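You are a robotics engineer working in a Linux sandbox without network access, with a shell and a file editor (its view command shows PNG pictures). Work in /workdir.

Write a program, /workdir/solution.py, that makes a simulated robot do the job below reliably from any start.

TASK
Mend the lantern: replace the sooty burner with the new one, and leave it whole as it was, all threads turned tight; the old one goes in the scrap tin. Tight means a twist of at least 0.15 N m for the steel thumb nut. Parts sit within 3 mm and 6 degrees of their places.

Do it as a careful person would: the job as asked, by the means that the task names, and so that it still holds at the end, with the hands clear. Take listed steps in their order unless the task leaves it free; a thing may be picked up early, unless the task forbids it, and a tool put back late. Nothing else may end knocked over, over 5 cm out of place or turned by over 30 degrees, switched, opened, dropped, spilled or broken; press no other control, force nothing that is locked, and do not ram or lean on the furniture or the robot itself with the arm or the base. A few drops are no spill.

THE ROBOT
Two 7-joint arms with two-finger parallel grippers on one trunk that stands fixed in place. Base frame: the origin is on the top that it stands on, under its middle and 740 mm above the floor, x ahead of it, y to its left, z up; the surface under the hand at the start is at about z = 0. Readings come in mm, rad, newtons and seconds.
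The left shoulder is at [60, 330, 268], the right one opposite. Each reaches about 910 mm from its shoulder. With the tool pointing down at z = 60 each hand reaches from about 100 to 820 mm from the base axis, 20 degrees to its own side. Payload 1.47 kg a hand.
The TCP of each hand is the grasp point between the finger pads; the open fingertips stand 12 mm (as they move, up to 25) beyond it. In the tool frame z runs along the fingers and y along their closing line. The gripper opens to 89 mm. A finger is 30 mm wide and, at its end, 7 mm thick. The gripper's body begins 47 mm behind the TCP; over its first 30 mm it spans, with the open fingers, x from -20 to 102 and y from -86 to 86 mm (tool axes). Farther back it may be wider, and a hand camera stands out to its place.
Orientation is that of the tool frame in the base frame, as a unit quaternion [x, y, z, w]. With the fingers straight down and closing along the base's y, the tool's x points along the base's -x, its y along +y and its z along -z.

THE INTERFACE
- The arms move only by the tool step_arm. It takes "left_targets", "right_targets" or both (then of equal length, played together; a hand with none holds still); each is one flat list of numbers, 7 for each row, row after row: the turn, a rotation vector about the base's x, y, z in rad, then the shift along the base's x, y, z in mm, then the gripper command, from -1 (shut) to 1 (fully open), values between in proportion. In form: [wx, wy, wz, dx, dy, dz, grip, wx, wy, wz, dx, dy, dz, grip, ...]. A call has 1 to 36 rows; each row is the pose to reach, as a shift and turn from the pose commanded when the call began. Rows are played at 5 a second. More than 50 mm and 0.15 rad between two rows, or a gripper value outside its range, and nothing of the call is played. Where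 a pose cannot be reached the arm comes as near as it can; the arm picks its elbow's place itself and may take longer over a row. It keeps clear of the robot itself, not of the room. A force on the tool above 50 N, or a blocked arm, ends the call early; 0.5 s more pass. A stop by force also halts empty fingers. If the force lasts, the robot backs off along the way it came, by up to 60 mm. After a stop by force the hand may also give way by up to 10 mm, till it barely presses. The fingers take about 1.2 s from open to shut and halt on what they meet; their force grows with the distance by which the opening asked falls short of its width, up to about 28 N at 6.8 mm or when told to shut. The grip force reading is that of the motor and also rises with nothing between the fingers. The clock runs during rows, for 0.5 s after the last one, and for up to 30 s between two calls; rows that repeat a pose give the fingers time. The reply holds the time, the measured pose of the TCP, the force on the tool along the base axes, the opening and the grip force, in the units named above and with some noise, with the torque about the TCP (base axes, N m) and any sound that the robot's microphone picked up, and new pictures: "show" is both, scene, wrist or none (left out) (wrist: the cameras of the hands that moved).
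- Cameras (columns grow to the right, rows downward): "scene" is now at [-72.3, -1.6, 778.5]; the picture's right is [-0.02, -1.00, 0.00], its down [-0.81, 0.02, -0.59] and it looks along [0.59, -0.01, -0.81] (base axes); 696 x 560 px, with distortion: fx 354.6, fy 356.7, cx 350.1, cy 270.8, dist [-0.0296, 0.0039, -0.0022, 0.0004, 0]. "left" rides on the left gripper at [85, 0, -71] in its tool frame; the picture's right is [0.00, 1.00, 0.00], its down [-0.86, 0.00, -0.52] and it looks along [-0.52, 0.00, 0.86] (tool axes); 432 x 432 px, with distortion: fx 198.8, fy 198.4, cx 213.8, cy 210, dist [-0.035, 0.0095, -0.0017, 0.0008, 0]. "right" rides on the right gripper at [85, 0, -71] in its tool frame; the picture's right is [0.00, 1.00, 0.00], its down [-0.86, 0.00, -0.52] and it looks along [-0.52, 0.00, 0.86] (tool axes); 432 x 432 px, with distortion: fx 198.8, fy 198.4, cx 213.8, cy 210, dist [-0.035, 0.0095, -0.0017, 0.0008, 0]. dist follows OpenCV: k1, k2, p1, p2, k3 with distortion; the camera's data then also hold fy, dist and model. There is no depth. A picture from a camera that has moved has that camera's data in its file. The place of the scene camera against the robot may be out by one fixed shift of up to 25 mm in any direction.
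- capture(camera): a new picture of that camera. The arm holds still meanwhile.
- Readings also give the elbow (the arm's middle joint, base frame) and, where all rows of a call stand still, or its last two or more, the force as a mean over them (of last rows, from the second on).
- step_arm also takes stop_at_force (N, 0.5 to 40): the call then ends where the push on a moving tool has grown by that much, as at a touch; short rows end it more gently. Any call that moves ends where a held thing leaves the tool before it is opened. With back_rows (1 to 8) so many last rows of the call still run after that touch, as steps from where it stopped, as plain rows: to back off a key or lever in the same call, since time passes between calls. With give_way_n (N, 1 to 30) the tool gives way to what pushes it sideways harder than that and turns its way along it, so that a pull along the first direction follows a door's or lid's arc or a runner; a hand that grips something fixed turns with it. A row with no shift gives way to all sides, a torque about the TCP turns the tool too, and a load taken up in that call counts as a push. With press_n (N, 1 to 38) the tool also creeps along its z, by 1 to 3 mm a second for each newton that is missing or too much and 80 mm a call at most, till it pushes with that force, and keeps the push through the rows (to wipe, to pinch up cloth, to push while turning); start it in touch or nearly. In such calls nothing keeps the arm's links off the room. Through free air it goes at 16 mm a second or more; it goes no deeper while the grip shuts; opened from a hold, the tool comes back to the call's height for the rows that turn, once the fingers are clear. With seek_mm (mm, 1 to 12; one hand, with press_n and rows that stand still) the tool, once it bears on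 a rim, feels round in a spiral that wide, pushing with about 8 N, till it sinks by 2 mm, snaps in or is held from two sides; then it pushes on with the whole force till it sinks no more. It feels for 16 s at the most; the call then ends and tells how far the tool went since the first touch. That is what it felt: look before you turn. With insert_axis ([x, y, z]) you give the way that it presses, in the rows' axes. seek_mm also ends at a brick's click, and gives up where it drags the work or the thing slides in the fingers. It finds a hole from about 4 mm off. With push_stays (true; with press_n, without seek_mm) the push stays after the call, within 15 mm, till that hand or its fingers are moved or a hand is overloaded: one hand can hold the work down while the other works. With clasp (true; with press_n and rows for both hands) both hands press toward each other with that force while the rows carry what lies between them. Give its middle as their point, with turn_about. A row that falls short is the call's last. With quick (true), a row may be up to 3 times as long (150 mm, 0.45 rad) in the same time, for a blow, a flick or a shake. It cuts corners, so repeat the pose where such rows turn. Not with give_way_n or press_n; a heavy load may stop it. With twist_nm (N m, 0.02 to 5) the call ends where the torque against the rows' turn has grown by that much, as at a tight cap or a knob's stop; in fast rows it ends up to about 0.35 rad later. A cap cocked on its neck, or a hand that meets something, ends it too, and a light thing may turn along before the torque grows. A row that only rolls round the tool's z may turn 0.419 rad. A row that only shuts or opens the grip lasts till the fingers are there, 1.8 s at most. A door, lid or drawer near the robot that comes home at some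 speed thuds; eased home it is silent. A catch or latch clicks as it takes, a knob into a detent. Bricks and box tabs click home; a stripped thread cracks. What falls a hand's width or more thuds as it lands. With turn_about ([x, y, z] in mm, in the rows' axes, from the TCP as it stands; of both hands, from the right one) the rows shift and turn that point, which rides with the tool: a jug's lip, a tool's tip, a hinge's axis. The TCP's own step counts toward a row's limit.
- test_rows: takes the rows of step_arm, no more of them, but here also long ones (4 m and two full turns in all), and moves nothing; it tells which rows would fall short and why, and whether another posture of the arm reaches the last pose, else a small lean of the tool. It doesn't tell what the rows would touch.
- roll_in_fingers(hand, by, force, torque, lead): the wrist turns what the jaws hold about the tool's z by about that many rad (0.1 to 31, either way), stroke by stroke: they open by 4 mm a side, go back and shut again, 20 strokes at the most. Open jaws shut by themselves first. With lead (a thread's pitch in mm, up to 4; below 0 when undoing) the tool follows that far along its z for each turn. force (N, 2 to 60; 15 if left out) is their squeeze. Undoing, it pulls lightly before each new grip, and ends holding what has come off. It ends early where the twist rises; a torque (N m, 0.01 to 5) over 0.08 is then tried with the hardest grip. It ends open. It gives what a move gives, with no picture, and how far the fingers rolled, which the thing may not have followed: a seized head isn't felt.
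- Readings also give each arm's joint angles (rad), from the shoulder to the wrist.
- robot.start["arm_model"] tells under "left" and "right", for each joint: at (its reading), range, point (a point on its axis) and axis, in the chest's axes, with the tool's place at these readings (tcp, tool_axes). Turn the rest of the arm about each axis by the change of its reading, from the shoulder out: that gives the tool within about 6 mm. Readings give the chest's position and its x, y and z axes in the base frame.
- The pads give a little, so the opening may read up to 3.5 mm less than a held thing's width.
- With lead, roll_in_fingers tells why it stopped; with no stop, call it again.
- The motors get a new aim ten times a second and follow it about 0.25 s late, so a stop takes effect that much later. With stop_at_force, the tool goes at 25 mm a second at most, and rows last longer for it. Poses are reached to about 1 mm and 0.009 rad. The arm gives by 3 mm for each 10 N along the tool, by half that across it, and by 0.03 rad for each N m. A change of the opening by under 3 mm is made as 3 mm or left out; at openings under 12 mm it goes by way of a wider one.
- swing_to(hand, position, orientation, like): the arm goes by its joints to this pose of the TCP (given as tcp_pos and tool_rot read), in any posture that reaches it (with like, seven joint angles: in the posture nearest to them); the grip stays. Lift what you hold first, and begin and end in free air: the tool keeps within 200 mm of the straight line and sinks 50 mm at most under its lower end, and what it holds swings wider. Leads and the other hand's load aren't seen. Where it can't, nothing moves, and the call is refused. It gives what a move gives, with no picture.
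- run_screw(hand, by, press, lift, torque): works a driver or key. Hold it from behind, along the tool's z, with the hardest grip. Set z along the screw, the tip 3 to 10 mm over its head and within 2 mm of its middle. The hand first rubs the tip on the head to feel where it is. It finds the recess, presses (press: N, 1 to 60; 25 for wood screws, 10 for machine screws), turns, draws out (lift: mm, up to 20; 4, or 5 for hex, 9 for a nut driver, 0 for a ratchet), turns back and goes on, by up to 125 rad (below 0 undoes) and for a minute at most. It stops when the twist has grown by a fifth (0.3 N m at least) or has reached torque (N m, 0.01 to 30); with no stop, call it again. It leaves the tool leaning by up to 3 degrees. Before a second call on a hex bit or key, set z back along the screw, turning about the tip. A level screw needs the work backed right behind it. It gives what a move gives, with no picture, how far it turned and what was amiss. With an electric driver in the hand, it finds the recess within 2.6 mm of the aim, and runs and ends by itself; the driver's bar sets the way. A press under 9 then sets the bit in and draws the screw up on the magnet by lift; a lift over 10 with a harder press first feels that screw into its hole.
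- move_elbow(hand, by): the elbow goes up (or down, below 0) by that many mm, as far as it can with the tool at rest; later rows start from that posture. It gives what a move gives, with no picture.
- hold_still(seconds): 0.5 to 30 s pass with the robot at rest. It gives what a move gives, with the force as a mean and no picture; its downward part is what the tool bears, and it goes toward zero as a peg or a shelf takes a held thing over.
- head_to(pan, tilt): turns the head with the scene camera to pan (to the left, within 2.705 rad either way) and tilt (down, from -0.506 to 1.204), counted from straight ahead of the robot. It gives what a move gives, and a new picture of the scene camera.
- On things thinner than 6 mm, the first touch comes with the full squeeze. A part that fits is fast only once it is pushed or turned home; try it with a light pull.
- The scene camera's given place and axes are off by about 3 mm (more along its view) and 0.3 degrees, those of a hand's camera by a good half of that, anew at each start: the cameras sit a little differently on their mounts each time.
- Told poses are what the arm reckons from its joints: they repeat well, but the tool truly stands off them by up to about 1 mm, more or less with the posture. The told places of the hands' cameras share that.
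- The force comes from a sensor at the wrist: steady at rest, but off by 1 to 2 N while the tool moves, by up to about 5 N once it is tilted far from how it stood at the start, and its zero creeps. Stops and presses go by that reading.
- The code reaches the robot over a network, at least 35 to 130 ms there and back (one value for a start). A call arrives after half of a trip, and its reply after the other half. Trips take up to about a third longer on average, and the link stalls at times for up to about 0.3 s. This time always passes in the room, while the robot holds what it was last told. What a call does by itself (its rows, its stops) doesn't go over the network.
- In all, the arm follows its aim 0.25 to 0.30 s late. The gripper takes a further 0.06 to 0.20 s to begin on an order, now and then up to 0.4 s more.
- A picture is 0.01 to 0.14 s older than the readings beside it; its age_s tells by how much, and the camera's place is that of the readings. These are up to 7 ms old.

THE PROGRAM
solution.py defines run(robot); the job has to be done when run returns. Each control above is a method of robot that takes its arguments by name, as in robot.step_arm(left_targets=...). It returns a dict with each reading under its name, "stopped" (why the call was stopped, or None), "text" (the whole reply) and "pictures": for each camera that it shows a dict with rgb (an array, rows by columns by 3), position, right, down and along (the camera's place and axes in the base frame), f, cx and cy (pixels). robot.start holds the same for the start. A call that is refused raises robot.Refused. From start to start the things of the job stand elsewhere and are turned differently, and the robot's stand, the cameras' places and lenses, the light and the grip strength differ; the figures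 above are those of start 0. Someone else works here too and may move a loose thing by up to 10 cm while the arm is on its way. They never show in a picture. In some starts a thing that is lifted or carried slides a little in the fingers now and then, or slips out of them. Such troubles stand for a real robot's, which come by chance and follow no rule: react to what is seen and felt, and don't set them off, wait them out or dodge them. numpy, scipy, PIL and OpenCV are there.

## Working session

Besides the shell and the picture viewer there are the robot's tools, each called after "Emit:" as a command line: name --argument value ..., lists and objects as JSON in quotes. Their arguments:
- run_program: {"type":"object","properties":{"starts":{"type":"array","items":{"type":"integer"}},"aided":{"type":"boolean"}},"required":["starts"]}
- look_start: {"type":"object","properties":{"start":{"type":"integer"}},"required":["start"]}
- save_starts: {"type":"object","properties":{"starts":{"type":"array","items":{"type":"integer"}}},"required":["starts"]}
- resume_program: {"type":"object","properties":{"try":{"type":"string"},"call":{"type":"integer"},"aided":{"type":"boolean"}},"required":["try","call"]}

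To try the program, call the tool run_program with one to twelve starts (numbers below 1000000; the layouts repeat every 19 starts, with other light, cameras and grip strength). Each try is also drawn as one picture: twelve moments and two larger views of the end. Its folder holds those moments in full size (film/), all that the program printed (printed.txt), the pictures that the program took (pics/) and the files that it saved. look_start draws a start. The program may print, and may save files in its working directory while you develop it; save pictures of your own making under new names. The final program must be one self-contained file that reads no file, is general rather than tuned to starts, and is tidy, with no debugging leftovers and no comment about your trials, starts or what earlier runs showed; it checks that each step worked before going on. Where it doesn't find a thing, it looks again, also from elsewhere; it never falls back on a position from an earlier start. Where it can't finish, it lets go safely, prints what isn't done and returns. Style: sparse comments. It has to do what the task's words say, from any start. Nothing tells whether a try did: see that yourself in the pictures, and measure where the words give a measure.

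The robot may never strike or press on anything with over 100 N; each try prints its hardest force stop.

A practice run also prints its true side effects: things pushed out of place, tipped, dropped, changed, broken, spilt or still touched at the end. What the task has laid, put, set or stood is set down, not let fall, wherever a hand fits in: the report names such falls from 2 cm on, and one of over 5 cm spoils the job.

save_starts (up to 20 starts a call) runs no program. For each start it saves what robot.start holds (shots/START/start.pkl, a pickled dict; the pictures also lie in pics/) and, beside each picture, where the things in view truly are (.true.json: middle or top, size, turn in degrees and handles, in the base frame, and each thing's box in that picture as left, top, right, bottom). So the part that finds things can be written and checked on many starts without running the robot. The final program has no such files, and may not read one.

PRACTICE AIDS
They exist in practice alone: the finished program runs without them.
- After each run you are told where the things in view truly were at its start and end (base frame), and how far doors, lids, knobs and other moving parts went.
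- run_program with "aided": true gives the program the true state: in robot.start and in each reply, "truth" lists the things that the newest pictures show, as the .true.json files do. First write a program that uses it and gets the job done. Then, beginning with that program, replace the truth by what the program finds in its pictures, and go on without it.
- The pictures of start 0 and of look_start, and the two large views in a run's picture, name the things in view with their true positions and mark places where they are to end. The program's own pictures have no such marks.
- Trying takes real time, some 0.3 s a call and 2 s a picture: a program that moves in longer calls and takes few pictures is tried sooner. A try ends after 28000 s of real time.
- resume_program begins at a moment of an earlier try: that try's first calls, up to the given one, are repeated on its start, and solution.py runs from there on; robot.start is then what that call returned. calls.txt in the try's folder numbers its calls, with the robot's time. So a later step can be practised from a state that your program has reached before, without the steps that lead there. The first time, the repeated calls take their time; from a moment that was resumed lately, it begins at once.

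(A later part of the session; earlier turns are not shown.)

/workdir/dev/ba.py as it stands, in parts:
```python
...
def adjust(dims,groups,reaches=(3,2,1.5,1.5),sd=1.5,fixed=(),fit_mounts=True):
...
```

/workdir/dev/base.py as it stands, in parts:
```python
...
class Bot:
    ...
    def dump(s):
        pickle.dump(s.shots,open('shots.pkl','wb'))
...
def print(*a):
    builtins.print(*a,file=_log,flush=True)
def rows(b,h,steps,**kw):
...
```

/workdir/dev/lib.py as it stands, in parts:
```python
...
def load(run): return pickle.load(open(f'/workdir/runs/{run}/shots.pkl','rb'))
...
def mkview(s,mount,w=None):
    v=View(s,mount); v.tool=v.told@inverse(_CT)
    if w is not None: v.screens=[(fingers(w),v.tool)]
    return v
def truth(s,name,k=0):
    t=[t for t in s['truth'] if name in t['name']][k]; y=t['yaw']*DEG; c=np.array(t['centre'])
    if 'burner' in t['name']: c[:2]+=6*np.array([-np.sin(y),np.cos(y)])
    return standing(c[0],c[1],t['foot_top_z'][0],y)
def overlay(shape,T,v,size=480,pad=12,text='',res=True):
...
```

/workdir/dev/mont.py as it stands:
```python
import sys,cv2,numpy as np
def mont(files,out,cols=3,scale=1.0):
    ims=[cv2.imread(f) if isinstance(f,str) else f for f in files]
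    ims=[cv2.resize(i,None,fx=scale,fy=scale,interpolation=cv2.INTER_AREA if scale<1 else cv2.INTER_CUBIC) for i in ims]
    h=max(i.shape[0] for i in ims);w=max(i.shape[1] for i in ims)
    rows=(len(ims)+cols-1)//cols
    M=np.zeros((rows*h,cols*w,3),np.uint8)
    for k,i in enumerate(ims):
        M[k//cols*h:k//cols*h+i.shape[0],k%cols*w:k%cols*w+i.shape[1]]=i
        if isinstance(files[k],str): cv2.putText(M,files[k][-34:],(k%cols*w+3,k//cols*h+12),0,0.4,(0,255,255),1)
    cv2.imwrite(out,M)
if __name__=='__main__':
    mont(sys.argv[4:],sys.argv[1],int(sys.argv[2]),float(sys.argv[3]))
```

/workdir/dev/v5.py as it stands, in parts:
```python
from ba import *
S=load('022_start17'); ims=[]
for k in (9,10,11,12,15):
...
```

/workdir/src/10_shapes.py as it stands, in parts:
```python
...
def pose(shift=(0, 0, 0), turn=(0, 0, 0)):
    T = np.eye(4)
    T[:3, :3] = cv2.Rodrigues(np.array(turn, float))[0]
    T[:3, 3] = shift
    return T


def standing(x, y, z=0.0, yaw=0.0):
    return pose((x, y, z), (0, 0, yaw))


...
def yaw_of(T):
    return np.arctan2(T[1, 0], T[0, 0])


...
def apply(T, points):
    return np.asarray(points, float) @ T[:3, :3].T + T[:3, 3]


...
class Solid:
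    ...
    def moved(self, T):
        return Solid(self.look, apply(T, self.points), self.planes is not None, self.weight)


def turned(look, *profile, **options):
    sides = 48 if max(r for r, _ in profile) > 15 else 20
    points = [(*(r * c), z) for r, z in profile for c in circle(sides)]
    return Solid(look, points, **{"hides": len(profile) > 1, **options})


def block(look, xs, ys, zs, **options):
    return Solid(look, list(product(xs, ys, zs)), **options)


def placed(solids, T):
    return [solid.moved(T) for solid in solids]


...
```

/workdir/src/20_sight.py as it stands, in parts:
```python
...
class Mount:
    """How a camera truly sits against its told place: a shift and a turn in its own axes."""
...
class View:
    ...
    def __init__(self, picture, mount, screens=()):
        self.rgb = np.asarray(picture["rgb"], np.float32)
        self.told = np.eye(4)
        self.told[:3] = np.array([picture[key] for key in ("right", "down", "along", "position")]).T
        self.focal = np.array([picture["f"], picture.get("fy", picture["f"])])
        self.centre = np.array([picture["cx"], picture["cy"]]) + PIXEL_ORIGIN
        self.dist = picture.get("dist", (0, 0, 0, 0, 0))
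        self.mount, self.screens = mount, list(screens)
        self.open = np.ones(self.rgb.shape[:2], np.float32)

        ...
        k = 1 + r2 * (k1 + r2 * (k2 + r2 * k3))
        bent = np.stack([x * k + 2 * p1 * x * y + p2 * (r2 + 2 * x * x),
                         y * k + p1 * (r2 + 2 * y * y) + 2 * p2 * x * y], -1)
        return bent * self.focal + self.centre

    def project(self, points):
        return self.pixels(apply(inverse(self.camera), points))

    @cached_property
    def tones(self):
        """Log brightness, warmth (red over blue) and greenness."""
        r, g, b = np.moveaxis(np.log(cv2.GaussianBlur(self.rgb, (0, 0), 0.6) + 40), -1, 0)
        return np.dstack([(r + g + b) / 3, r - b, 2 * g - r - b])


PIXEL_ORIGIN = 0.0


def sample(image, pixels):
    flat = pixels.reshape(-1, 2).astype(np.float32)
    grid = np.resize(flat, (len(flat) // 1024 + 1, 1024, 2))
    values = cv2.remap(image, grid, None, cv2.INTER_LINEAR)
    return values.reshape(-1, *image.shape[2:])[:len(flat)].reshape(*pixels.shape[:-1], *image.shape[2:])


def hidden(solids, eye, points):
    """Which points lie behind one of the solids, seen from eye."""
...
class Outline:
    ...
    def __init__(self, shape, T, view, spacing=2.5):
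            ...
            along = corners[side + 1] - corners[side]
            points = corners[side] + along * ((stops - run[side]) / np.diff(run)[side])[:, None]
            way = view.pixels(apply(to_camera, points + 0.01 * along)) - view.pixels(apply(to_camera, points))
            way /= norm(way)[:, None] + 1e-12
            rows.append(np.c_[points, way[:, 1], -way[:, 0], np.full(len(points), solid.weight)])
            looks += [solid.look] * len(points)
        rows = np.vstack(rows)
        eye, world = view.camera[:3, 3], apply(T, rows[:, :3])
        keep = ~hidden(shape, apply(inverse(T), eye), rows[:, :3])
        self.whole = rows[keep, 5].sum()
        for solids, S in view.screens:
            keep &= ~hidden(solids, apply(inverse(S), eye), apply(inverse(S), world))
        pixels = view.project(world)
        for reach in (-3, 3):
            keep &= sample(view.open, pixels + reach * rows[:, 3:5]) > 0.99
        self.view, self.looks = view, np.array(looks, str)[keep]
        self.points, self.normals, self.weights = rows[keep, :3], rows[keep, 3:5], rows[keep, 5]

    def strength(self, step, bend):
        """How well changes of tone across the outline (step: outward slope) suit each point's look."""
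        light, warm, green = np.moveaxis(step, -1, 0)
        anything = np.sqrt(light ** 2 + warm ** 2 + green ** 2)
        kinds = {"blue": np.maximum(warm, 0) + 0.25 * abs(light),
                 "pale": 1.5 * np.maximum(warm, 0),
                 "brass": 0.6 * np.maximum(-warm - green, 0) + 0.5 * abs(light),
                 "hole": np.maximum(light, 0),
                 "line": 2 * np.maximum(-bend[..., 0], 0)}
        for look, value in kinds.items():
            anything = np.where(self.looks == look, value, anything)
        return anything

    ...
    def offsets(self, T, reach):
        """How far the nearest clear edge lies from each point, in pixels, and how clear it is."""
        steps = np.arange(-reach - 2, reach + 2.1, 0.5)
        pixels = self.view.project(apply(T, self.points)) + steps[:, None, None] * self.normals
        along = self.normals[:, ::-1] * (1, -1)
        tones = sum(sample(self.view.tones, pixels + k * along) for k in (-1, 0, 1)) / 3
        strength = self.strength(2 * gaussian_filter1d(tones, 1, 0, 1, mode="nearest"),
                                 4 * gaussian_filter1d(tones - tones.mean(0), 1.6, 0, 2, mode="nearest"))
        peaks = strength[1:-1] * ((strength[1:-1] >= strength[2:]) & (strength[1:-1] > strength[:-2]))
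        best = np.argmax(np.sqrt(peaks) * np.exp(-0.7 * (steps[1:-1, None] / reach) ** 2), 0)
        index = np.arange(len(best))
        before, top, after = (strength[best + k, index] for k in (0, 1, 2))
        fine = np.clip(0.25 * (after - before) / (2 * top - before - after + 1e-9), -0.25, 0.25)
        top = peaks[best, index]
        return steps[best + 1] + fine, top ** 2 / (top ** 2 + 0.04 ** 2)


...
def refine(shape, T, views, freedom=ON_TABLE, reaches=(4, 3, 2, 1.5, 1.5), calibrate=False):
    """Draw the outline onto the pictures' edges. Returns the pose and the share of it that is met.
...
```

View /workdir/dev/a.png

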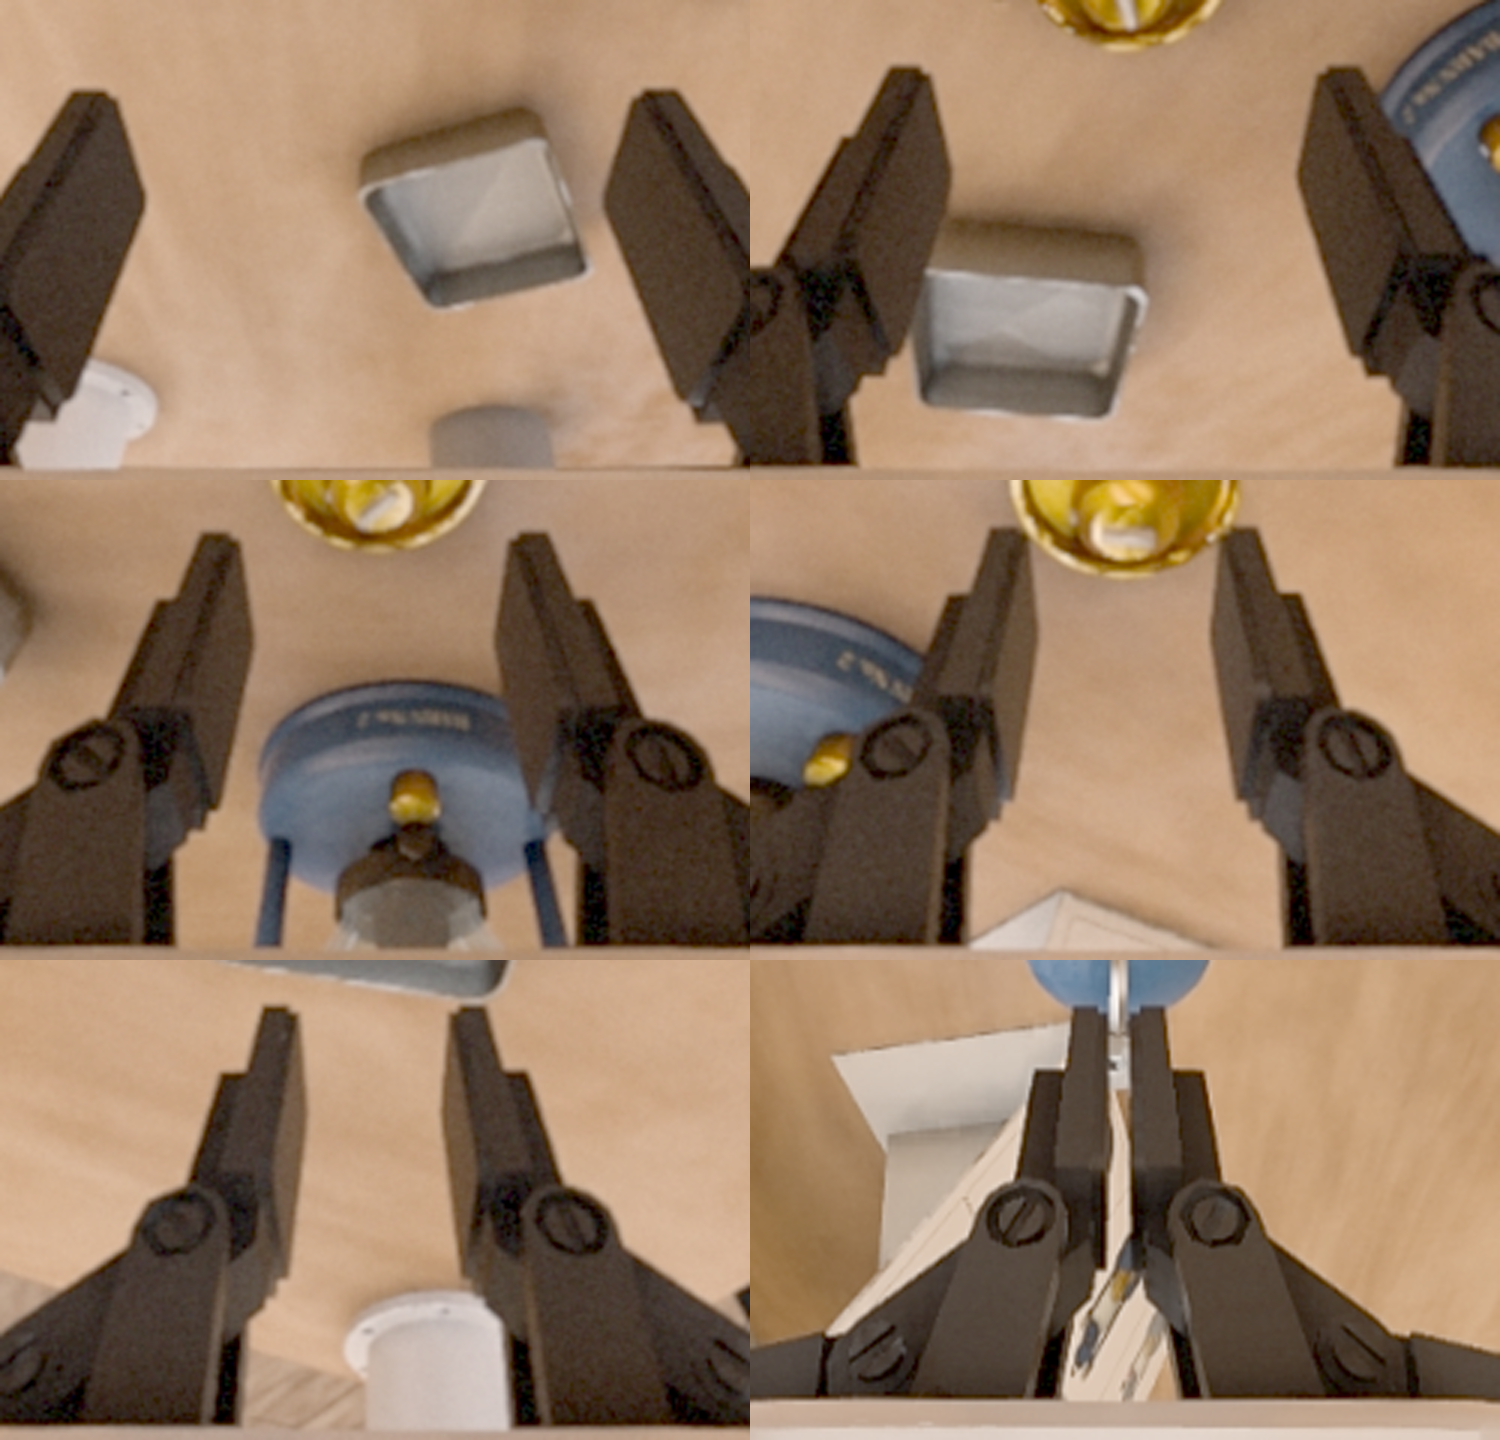

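```bash
cd /workdir && python - <<'EOF'
import re
p='src/20_sight.py'; s=open(p).read()
s=s.replace("""        keep = ~hidden(shape, apply(inverse(T), eye), rows[:, :3])
        self.whole""","""        own_eye, looks = apply(inverse(T), eye), np.array(looks, str)
        beyond = np.where(looks == "dark", 3.0, 1.0)[:, None]
        keep = ~hidden(shape, own_eye, own_eye + beyond * (rows[:, :3] - own_eye))
        self.whole""")
s=s.replace("self.view, self.looks = view, np.array(looks, str)[keep]","self.view, self.looks = view, looks[keep]")
s=s.replace("""                 "hole": np.maximum(light, 0),
""","""                 "hole": np.maximum(light, 0),
                 "dark": np.maximum(light, 0),
""")
open(p,'w').write(s)
p='dev/lib.py'; s=open(p).read()
s=re.sub(r"_CT=np.eye\(4\).*\n","_CT=pose((85.1,0,-70.3),(-0.426,-0.426,1.529))\n",s)
open(p,'w').write(s)
EOF
cat > dev/v6.py <<'EOF'
from ba import *
def fing(d):
    i=44.4; out=[]
    for s in (-1,1):
        out+=[block('dark',(-d['px'],15),(s*(i+d['pi']),s*(i+3)),(-25,d['pz'])),
              block('dark',(-15,d['qx']),(s*(i+2),s*(i+d['qo'])),(-28,d['qz'])),
              block('dark',(-9,9),(s*(i+5),s*(i+d['bo'])),(-35,d['bz'])),
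              block(None,(-20,20),(s*(i-3),s*(i+50)),(-80,-20))]
    return placed(out,pose((0,d['oy'],0)))
def lant(d):
    out=[turned("blue",(d['r0'],0),(d['r0'],d['z0']),(d['r1'],d['z0']+2)),turned("blue",(d['r1'],5),(d['r1'],d['z1']),(d['r2'],d['z2']),(17,34)),
      turned("brass",(d['fr'],30),(d['fr'],d['fz'])).moved(pose((0,-d['fy'],0))),
      turned(None,(29,45),(29,56)),turned(None,(14,45),(14,75)),turned(None,(6,37),(6,41)).moved(pose((0,0,47),ON_EDGE))]
    for x in (52,-52):
        out+=placed([turned("blue",(d['pr'],30),(d['pr'],151)),turned("edge",(d['nr'],159),(d['nr'],171)),turned("hole",(d['hr'],171))],pose((x,0,0)))
    out+=placed([turned("blue",(d['sr'],0),(d['sr'],d['sz']),(d['cr'],d['cz'])),turned("blue",(d['cr'],12),(d['cr'],36)),turned("blue",(d['kr'],d['k0']),(d['kr'],d['k1']),(8,45)),block("blue",(-62,62),(-d['by'],d['by']),(7,12)),turned(None,(12,-2),(12,2)).moved(pose((0,0,56),ON_EDGE))],pose((0,0,144)))
    return out
def burn(d):
    return [turned("brass",(11,0),(11,9)),turned("brass",(d['ur0'],d['uz0']),(d['ur'],d['uz'])),
    turned(None,(14,14),(14,34),(9,39)),block("pale",(-d['wx'],d['wx']),(-d['wy'],d['wy']),(39,42)),turned("brass",(d['gr'],37),(d['gr'],41)).moved(pose((0,0,d['gz']),ON_EDGE))]
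dims=dict(px=15,pi=0,pz=11.5,qx=16,qo=7.5,qz=12,bo=13,bz=-2,oy=0,r0=66,z0=4,r1=63,z1=24,r2=58,z2=30,fr=8.5,fz=43,fy=48,pr=5,nr=11.7,hr=3,sr=30.5,sz=10,cr=19,cz=16,kr=26,k0=35,k1=37,by=8,ur0=28,uz0=9,ur=29,uz=20,wx=6.5,wy=1,gr=6,gz=11)
G=[];tags=[]
for r in ('17','36','55','74','93','112'):
    S=load('022_start'+r)
    for h in HANDS:
        if h=='right' and r not in('17','36','55'): continue
        m=Mount(1.5,0.002); V=[(s,mkview(s,m,s['w'])) for s in S if s['hand']==h]; tags.append((r,h))
        for s,v in V:
            if s['w']>88:
                v=mkview(s,m); G.append(dict(make=fing,T=v.tool,views=[v],free=[0]*6)); m.certainty=Mount(1.5,0.002).certainty
                refine(fing(dims),v.tool,[v],[0]*6,(6,4,3,2),True)
        if h=='right': G.append(dict(make=lant,T=standing(506.2,-81.7,0,179*DEG),views=[v for s,v in V if s['tag']=='lantern'],free=[9,9,0.5,0,0,1]))
        else: G.append(dict(make=burn,T=truth(S[9],'new burner'),views=[v for s,v in V if s['tag']=='burner'],free=[9,9,0.5,0,0,1]))
M=adjust(dims,G,(3,2,1.5,1.5,1.5))
for t,m in zip(tags,M): print(t,m.error[:3],m.error[3:]/DEG)
for g in G:
    if g['make']!=fing: print(g['make'].__name__,g['T'][:3,3],yaw_of(g['T'])/DEG)
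pickle.dump((dims,{t:m.error for t,m in zip(tags,M)}),open('dev/cal.pkl','wb'))
ims=[overlay(g['make'](dims),g['T'],v) for g in (G[1],G[2],G[5]) for v in g['views']]
mont(ims[:12],'dev/a.png',4,0.8)
EOF
time python dev/v6.py
```

```text
median |r| 0.806
median |r| 0.428
median |r| 0.35
median |r| 0.317
median |r| 0.279
px=13.88(0.12) pi=0.07(0.06) pz=9.77(0.17) qx=14.41(0.16) qo=8.07(0.11) qz=10.57(0.22) bo=13.02(0.05) bz=-1.64(0.18) oy=0.03(0.03) r0=65.14(0.10) z0=3.75(1.38) r1=64.98(0.09) z1=13.22(0.49) r2=58.00(1.50) z2=30.00(1.50) fr=7.61(0.25) fz=42.93(0.90) fy=45.88(0.27) pr=4.32(0.06) nr=11.85(0.02) hr=2.86(0.05) sr=29.37(0.04) sz=13.96(0.36) cr=19.00(1.50) cz=16.00(1.50) kr=25.73(0.05) k0=35.41(0.21) k1=36.17(0.14) by=7.85(0.05) ur0=27.98(0.08) uz0=8.75(0.25) ur=29.49(0.04) uz=19.88(0.10) wx=6.27(0.08) wy=1.47(0.04) gr=5.52(0.07) gz=11.72(0.19)
('17', 'left') [-0.31  0.51  3.74] [-0.03  0.09  0.1 ]
('17', 'right') [ 0.59  0.2  -0.16] [-0.09  0.11  0.04]
('36', 'left') [-0.1   0.94 -0.88] [-0.12 -0.05  0.1 ]
('36', 'right') [-0.18  0.77 -0.09] [-0.4  -0.08 -0.19]
('55', 'left') [-1.16  0.48  1.75] [-0.07 -0.03  0.06]
('55', 'right') [ 1.59 -0.86  2.12] [-0.09 -0.02 -0.11]
('74', 'left') [-1.57  1.17 -2.83] [0.02 0.   0.04]
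('93', 'left') [-1.05 -1.08 -0.79] [0.05 0.07 0.07]
('112', 'left') [ 1.55 -0.36  2.72] [-0.11  0.02  0.05]
burn [493.96  93.5    0.29] -135.8098882240309
lant [505.48 -81.18   0.89] 178.85505569559405
burn [493.64  94.5    0.  ] -136.00313127985518
lant [505.09 -82.63   0.23] 178.81323712299266
burn [493.53  94.34  -0.09] -135.720900719964
lant [506.79 -81.97   1.29] 178.890863825017
burn [493.17  94.43   0.72] -135.87302432489682
burn [493.96  93.3    0.41] -135.52091005783302
burn [493.    94.29  -0.3 ] -136.1647514120254
real	0m12.830s
user	0m20.357s
sys	0m0.561s
```

View /workdir/dev/a.png

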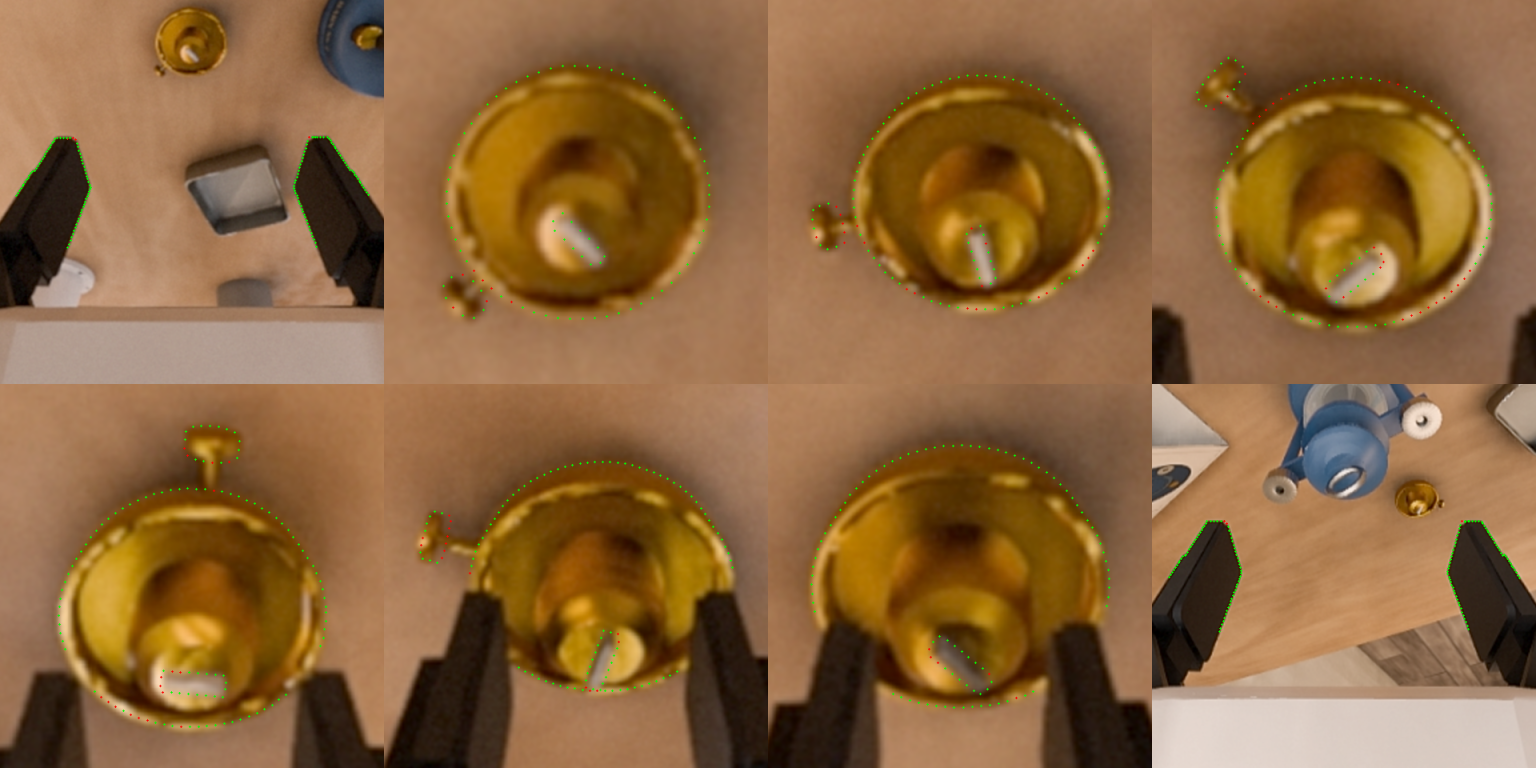

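```bash
cd /workdir && python - <<'EOF'
p='src/20_sight.py'; s=open(p).read()
s=s.replace('''    @cached_property
    def tones(self):
        """Log brightness, warmth (red over blue) and greenness."""
        r, g, b = np.moveaxis(np.log(cv2.GaussianBlur(self.rgb, (0, 0), 0.6) + 40), -1, 0)
        return np.dstack([(r + g + b) / 3, r - b, 2 * g - r - b])


PIXEL_ORIGIN = 0.0
''','''    @cached_property
    def tones(self):
        return np.log(self.rgb + 40) @ TONES


# From red, green and blue to brightness, warmth and greenness.
TONES = np.array([[1 / 3, 1, -1], [1 / 3, 0, 2], [1 / 3, -1, -1]], np.float32)
''').replace(" + PIXEL_ORIGIN","")
s=s.replace('''        tones = sum(sample(self.view.tones, pixels + k * along) for k in (-1, 0, 1)) / 3
        strength = self.strength(2 * gaussian_filter1d(tones, 1, 0, 1, mode="nearest"),
                                 4 * gaussian_filter1d(tones - tones.mean(0), 1.6, 0, 2, mode="nearest"))''','''        colours = sum(sample(self.view.rgb, pixels + k * along) for k in (-1, 0, 1)) / 3 + 40
        tones = (colours / colours.mean(0) - 1) @ TONES
        strength = self.strength(2 * gaussian_filter1d(tones, 1.4, 0, 1, mode="nearest"),
                                 4 * gaussian_filter1d(tones, 1.9, 0, 2, mode="nearest"))''')
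open(p,'w').write(s)
EOF
sed -i 's/(3,2,1.5,1.5,1.5))/(3,3,2,2,1.5,1.5,1.5,1.5))/; s/for g in (G\[1\],G\[2\],G\[5\])/for g in (G[6],G[2])/' dev/v6.py; time python dev/v6.py
```

```text
median |r| 0.686
median |r| 0.433
median |r| 0.352
median |r| 0.282
median |r| 0.255
median |r| 0.235
median |r| 0.231
median |r| 0.225
px=12.50(0.15) pi=-0.69(0.08) pz=8.47(0.19) qx=14.24(0.13) qo=8.35(0.09) qz=10.82(0.20) bo=13.17(0.05) bz=-1.33(0.18) oy=0.03(0.03) r0=65.49(0.09) z0=3.89(1.39) r1=65.36(0.09) z1=13.45(0.48) r2=58.00(1.50) z2=30.00(1.50) fr=8.20(0.25) fz=42.35(0.84) fy=44.82(0.27) pr=5.05(0.06) nr=11.76(0.02) hr=3.09(0.04) sr=29.67(0.04) sz=14.29(0.33) cr=19.00(1.50) cz=16.00(1.50) kr=25.97(0.05) k0=36.44(0.13) k1=36.70(0.21) by=8.03(0.05) ur0=28.25(0.07) uz0=8.78(0.22) ur=29.34(0.03) uz=20.59(0.10) wx=5.81(0.08) wy=1.18(0.04) gr=5.80(0.07) gz=11.52(0.19)
('17', 'left') [-0.29  0.7   3.46] [0.01 0.07 0.1 ]
('17', 'right') [ 0.56  0.14 -0.25] [-0.14  0.12  0.04]
('36', 'left') [-0.3   0.97 -0.98] [-0.12  0.06  0.12]
('36', 'right') [-0.23  0.79 -0.24] [-0.43 -0.07 -0.21]
('55', 'left') [-1.32  0.6   1.53] [-0.05  0.04  0.07]
('55', 'right') [ 1.53 -0.83  1.94] [-0.13  0.   -0.13]
('74', 'left') [-1.7   1.27 -2.94] [0.05 0.07 0.06]
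('93', 'left') [-0.99 -0.94 -0.99] [0.06 0.04 0.07]
('112', 'left') [ 1.28 -0.37  2.55] [-0.16  0.13  0.03]
burn [494.03  93.46   0.7 ] -135.66834352732454
lant [505.49 -81.13   0.91] 178.8344184869705
burn [493.76  94.74   0.22] -135.5755633461519
lant [505.09 -82.6    0.24] 178.82852664235975
burn [493.55  94.6    0.36] -135.46826119539534
lant [506.81 -81.92   1.41] 178.89827391243526
burn [493.18  94.47   0.88] -135.84470333102377
burn [494.06  93.33   0.92] -135.61628964163972
burn [493.01  94.6   -0.08] -135.63534661642586
real	0m20.678s
user	0m33.047s
sys	0m0.594s
```

View /workdir/dev/a.png

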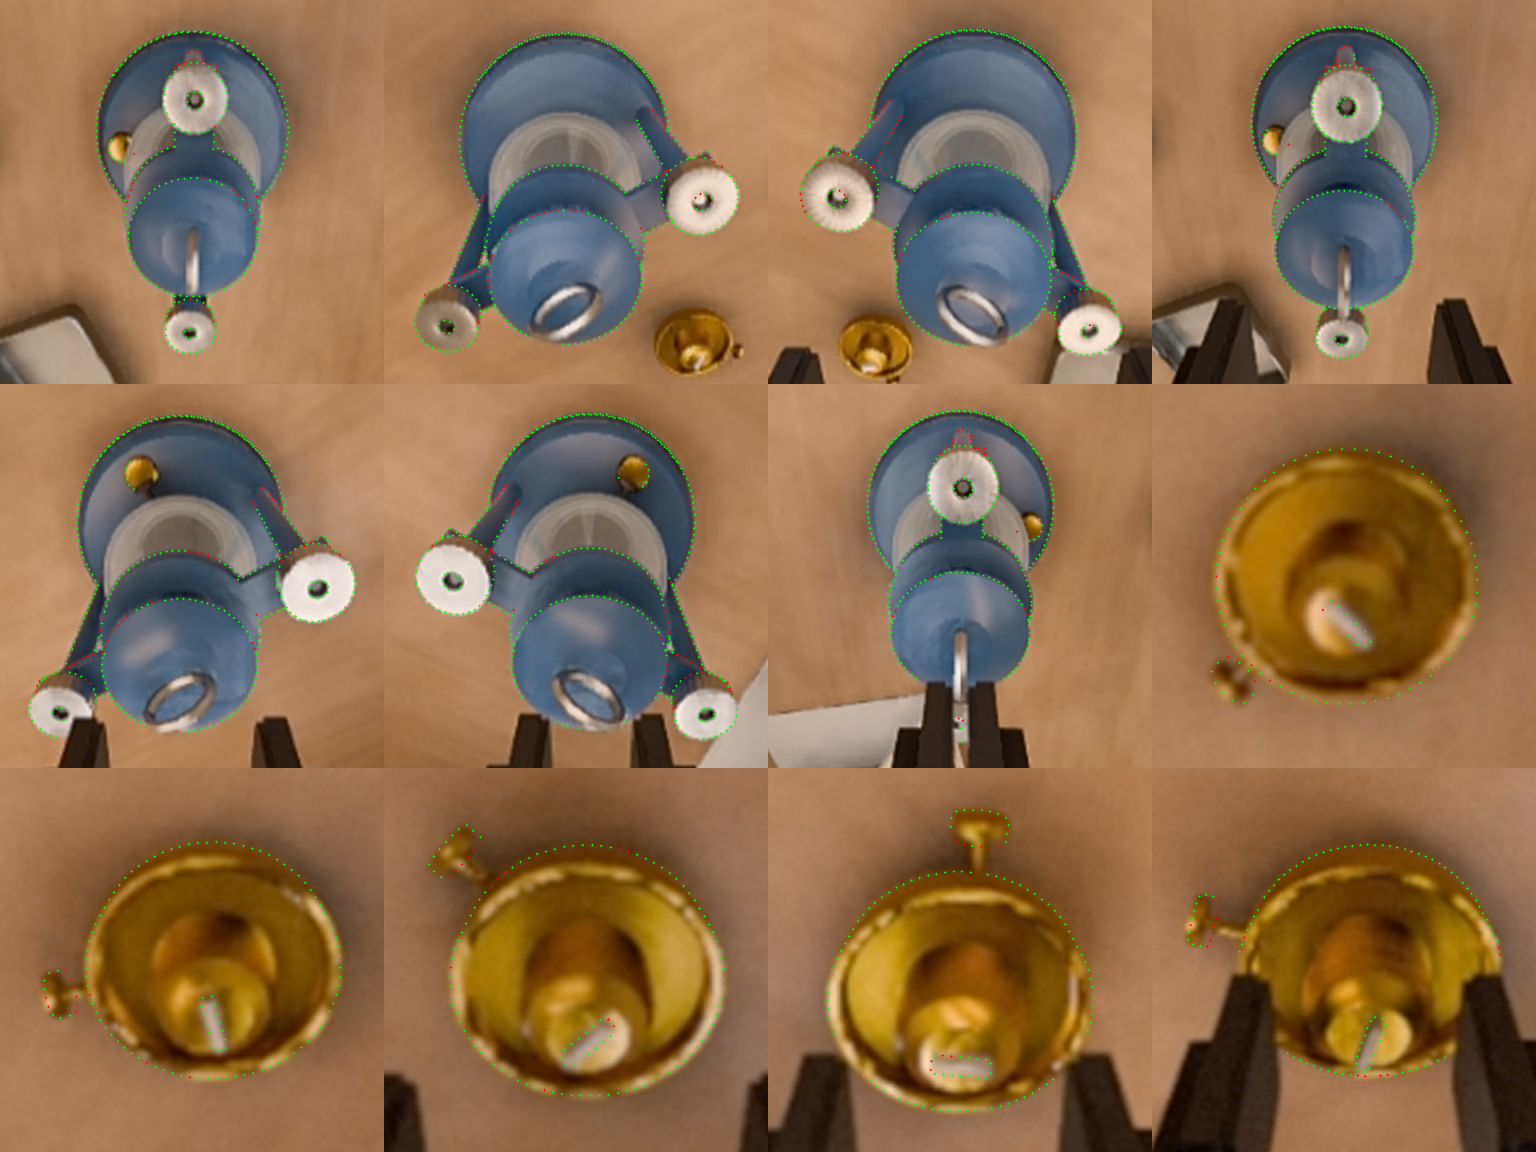

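```bash
cd /workdir && sed -i "s/M=adjust(dims,G,(3,3,2,2,1.5,1.5,1.5,1.5))/M=adjust(dims,G,(3,3,2,2,1.5,1.5,1.5,1.5),fixed=('pi','qo'))/; s/qo=7.5/qo=8/" dev/v6.py && cat >> dev/v6.py <<'EOF'
print('finger only')
for r in ('17','36','55','74','93','112'):
    S=load('022_start'+r)
    for h in HANDS:
        if h=='right' and r not in('17','36','55'): continue
        for s0 in [s for s in S if s['hand']==h and s['w']>88]:
            m=Mount(1.5,0.002); v=mkview(s0,m)
            _,q=refine(fing(dims),v.tool,[v],[0]*6,(7,5,3,2,1.5,1.5),True)
            P=[]
            for s in S:
                if s['hand']==h and s['tag'] in('lantern','burner'):
                    v=mkview(s,m,s['w'])
                    T,_=refine(lant(dims),standing(506.2,-81.7,0,179*DEG),[v],(9,9,1,0,0,1)) if h=='right' else refine(burn(dims),truth(S[9],'new burner'),[v],(9,9,1,0,0,1))
                    P.append(T[:3,3])
            P=np.array(P)[1:]
            print(r,h,round(q,2),m.error[:3],m.error[3:]/DEG,P.mean(0),P.std(0))
EOF
time python dev/v6.py | tail -n +8
```

```text
median |r| 0.229
px=14.13(0.06) pz=9.86(0.16) qx=14.62(0.05) qz=10.45(0.16) bo=13.10(0.04) bz=-1.28(0.17) oy=0.01(0.03) r0=65.54(0.09) z0=3.84(1.39) r1=65.41(0.09) z1=13.20(0.46) r2=58.00(1.50) z2=30.00(1.50) fr=8.20(0.25) fz=42.23(0.84) fy=44.83(0.27) pr=5.05(0.05) nr=11.76(0.02) hr=3.09(0.04) sr=29.66(0.04) sz=14.26(0.33) cr=19.00(1.50) cz=16.00(1.50) kr=25.96(0.05) k0=36.45(0.13) k1=36.73(0.21) by=8.03(0.05) ur0=28.13(0.07) uz0=8.38(0.22) ur=29.22(0.04) uz=20.60(0.10) wx=5.72(0.08) wy=1.15(0.04) gr=5.82(0.06) gz=11.64(0.18)
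('17', 'left') [-0.17  0.72  3.65] [0.02 0.   0.09]
('17', 'right') [ 0.54  0.2  -0.1 ] [-0.11  0.13  0.05]
('36', 'left') [-0.25  1.06 -0.86] [-0.08  0.02  0.11]
('36', 'right') [-0.25  0.85 -0.08] [-0.4  -0.07 -0.2 ]
('55', 'left') [-1.26  0.64  1.69] [-0.03  0.    0.07]
('55', 'right') [ 1.51 -0.79  2.11] [-0.1   0.01 -0.13]
('74', 'left') [-1.66  1.31 -2.8 ] [0.06 0.04 0.05]
('93', 'left') [-1.   -0.94 -0.81] [0.07 0.03 0.07]
('112', 'left') [ 1.45 -0.31  2.71] [-0.13  0.04  0.03]
burn [493.96  93.38   0.64] -135.8719594532936
lant [505.5  -81.13   0.82] 178.8340928147025
burn [493.7   94.63   0.15] -135.75886322406396
lant [505.1  -82.6    0.14] 178.82131309178408
burn [493.51  94.49   0.29] -135.67571194470645
lant [506.81 -81.92   1.29] 178.89966813639222
burn [493.15  94.46   0.96] -135.94490670567106
burn [494.03  93.3    0.98] -135.7245907802885
burn [492.95  94.49  -0.13] -135.82776210061172
finger only
17 left 0.86 [-0.25  0.76  3.54] [0.01 0.   0.03] [493.77  93.38   0.31] [0.14 0.23 0.21]
17 left 0.96 [-0.27  0.79  3.51] [0.   0.   0.02] [493.74  93.38   0.3 ] [0.14 0.23 0.15]
17 right 0.97 [ 0.72  0.35 -0.09] [-0.    0.01  0.  ] [505.52 -81.16   0.51] [0.19 0.27 0.14]
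17 right 0.97 [ 0.71  0.36 -0.12] [-0.    0.01  0.01] [505.52 -81.16   0.53] [0.2  0.27 0.14]
17 right 0.97 [ 0.72  0.35 -0.14] [-0.    0.01  0.  ] [505.52 -81.16   0.54] [0.2  0.28 0.14]
36 left 0.95 [-0.28  1.04 -0.81] [-0.01  0.01  0.05] [493.65  94.85   0.18] [0.17 0.25 0.33]
36 left 0.97 [-0.3   1.05 -0.82] [-0.01  0.01  0.04] [493.62  94.82   0.17] [0.16 0.25 0.35]
36 right 0.96 [-0.2   1.47 -0.26] [-0.02 -0.02 -0.06] [505.16 -82.64   0.35] [0.63 0.78 0.15]
36 right 0.96 [-0.21  1.5  -0.31] [-0.02 -0.02 -0.06] [505.16 -82.64   0.38] [0.62 0.77 0.15]
36 right 0.96 [-0.2   1.5  -0.32] [-0.02 -0.02 -0.06] [505.16 -82.64   0.39] [0.63 0.77 0.15]
55 left 0.94 [-1.25  0.73  1.63] [-0.   -0.01  0.04] [493.4   94.6    0.19] [0.11 0.16 0.31]
55 left 0.97 [-1.27  0.72  1.57] [-0.   -0.01  0.04] [493.39  94.62   0.21] [0.1  0.15 0.31]
55 right 0.94 [ 1.59 -0.54  1.97] [ 0.02  0.01 -0.05] [506.81 -81.92   0.88] [0.21 0.2  0.21]
55 right 0.95 [ 1.57 -0.5   1.98] [ 0.01  0.01 -0.04] [506.8  -81.92   0.88] [0.21 0.19 0.21]
55 right 0.96 [ 1.6  -0.49  1.97] [ 0.01  0.01 -0.05] [506.8  -81.91   0.89] [0.21 0.19 0.2 ]
74 left 0.96 [-1.57  1.03 -2.55] [-0.02 -0.01  0.02] [493.06  94.48   0.25] [0.22 0.1  0.34]
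74 left 0.97 [-1.59  1.06 -2.66] [-0.02 -0.01  0.02] [493.06  94.47   0.24] [0.25 0.11 0.36]
93 left 0.94 [-0.95 -0.98 -0.77] [ 0.01 -0.    0.03] [493.69  93.16   0.02] [0.36 0.23 0.26]
93 left 0.97 [-0.98 -1.01 -0.8 ] [0.01 0.   0.04] [493.69  93.19   0.03] [0.34 0.22 0.25]
112 left 0.91 [ 1.46 -0.14  2.61] [0.01 0.03 0.01] [493.03  94.89   0.14] [0.32 0.19 0.25]
112 left 0.96 [ 1.44 -0.07  2.55] [0.01 0.03 0.01] [493.    94.85   0.17] [0.29 0.17 0.24]
real	0m24.606s
user	0m34.560s
sys	0m0.435s
```

```bash
cd /workdir && cat > dev/v7.py <<'EOF'
from ba import *
ims=[]
for r in ('010','011','012','013','016','017','018','019','020','021'):
    S=load(r+'_start17')
    for k,s in enumerate(S):
        if s['rgb'].shape[0]!=432: continue
        im=cv2.resize(s['rgb'][:340,46:386,::-1],(170,170),interpolation=cv2.INTER_AREA); cv2.putText(im,f"{r[1:]}.{k} {s['tag']}",(2,11),0,0.38,(0,0,255)); ims.append(im)
print(len(ims))
mont(ims[:110],'dev/a.png',11)
EOF
python dev/v7.py
```

```text
175
```

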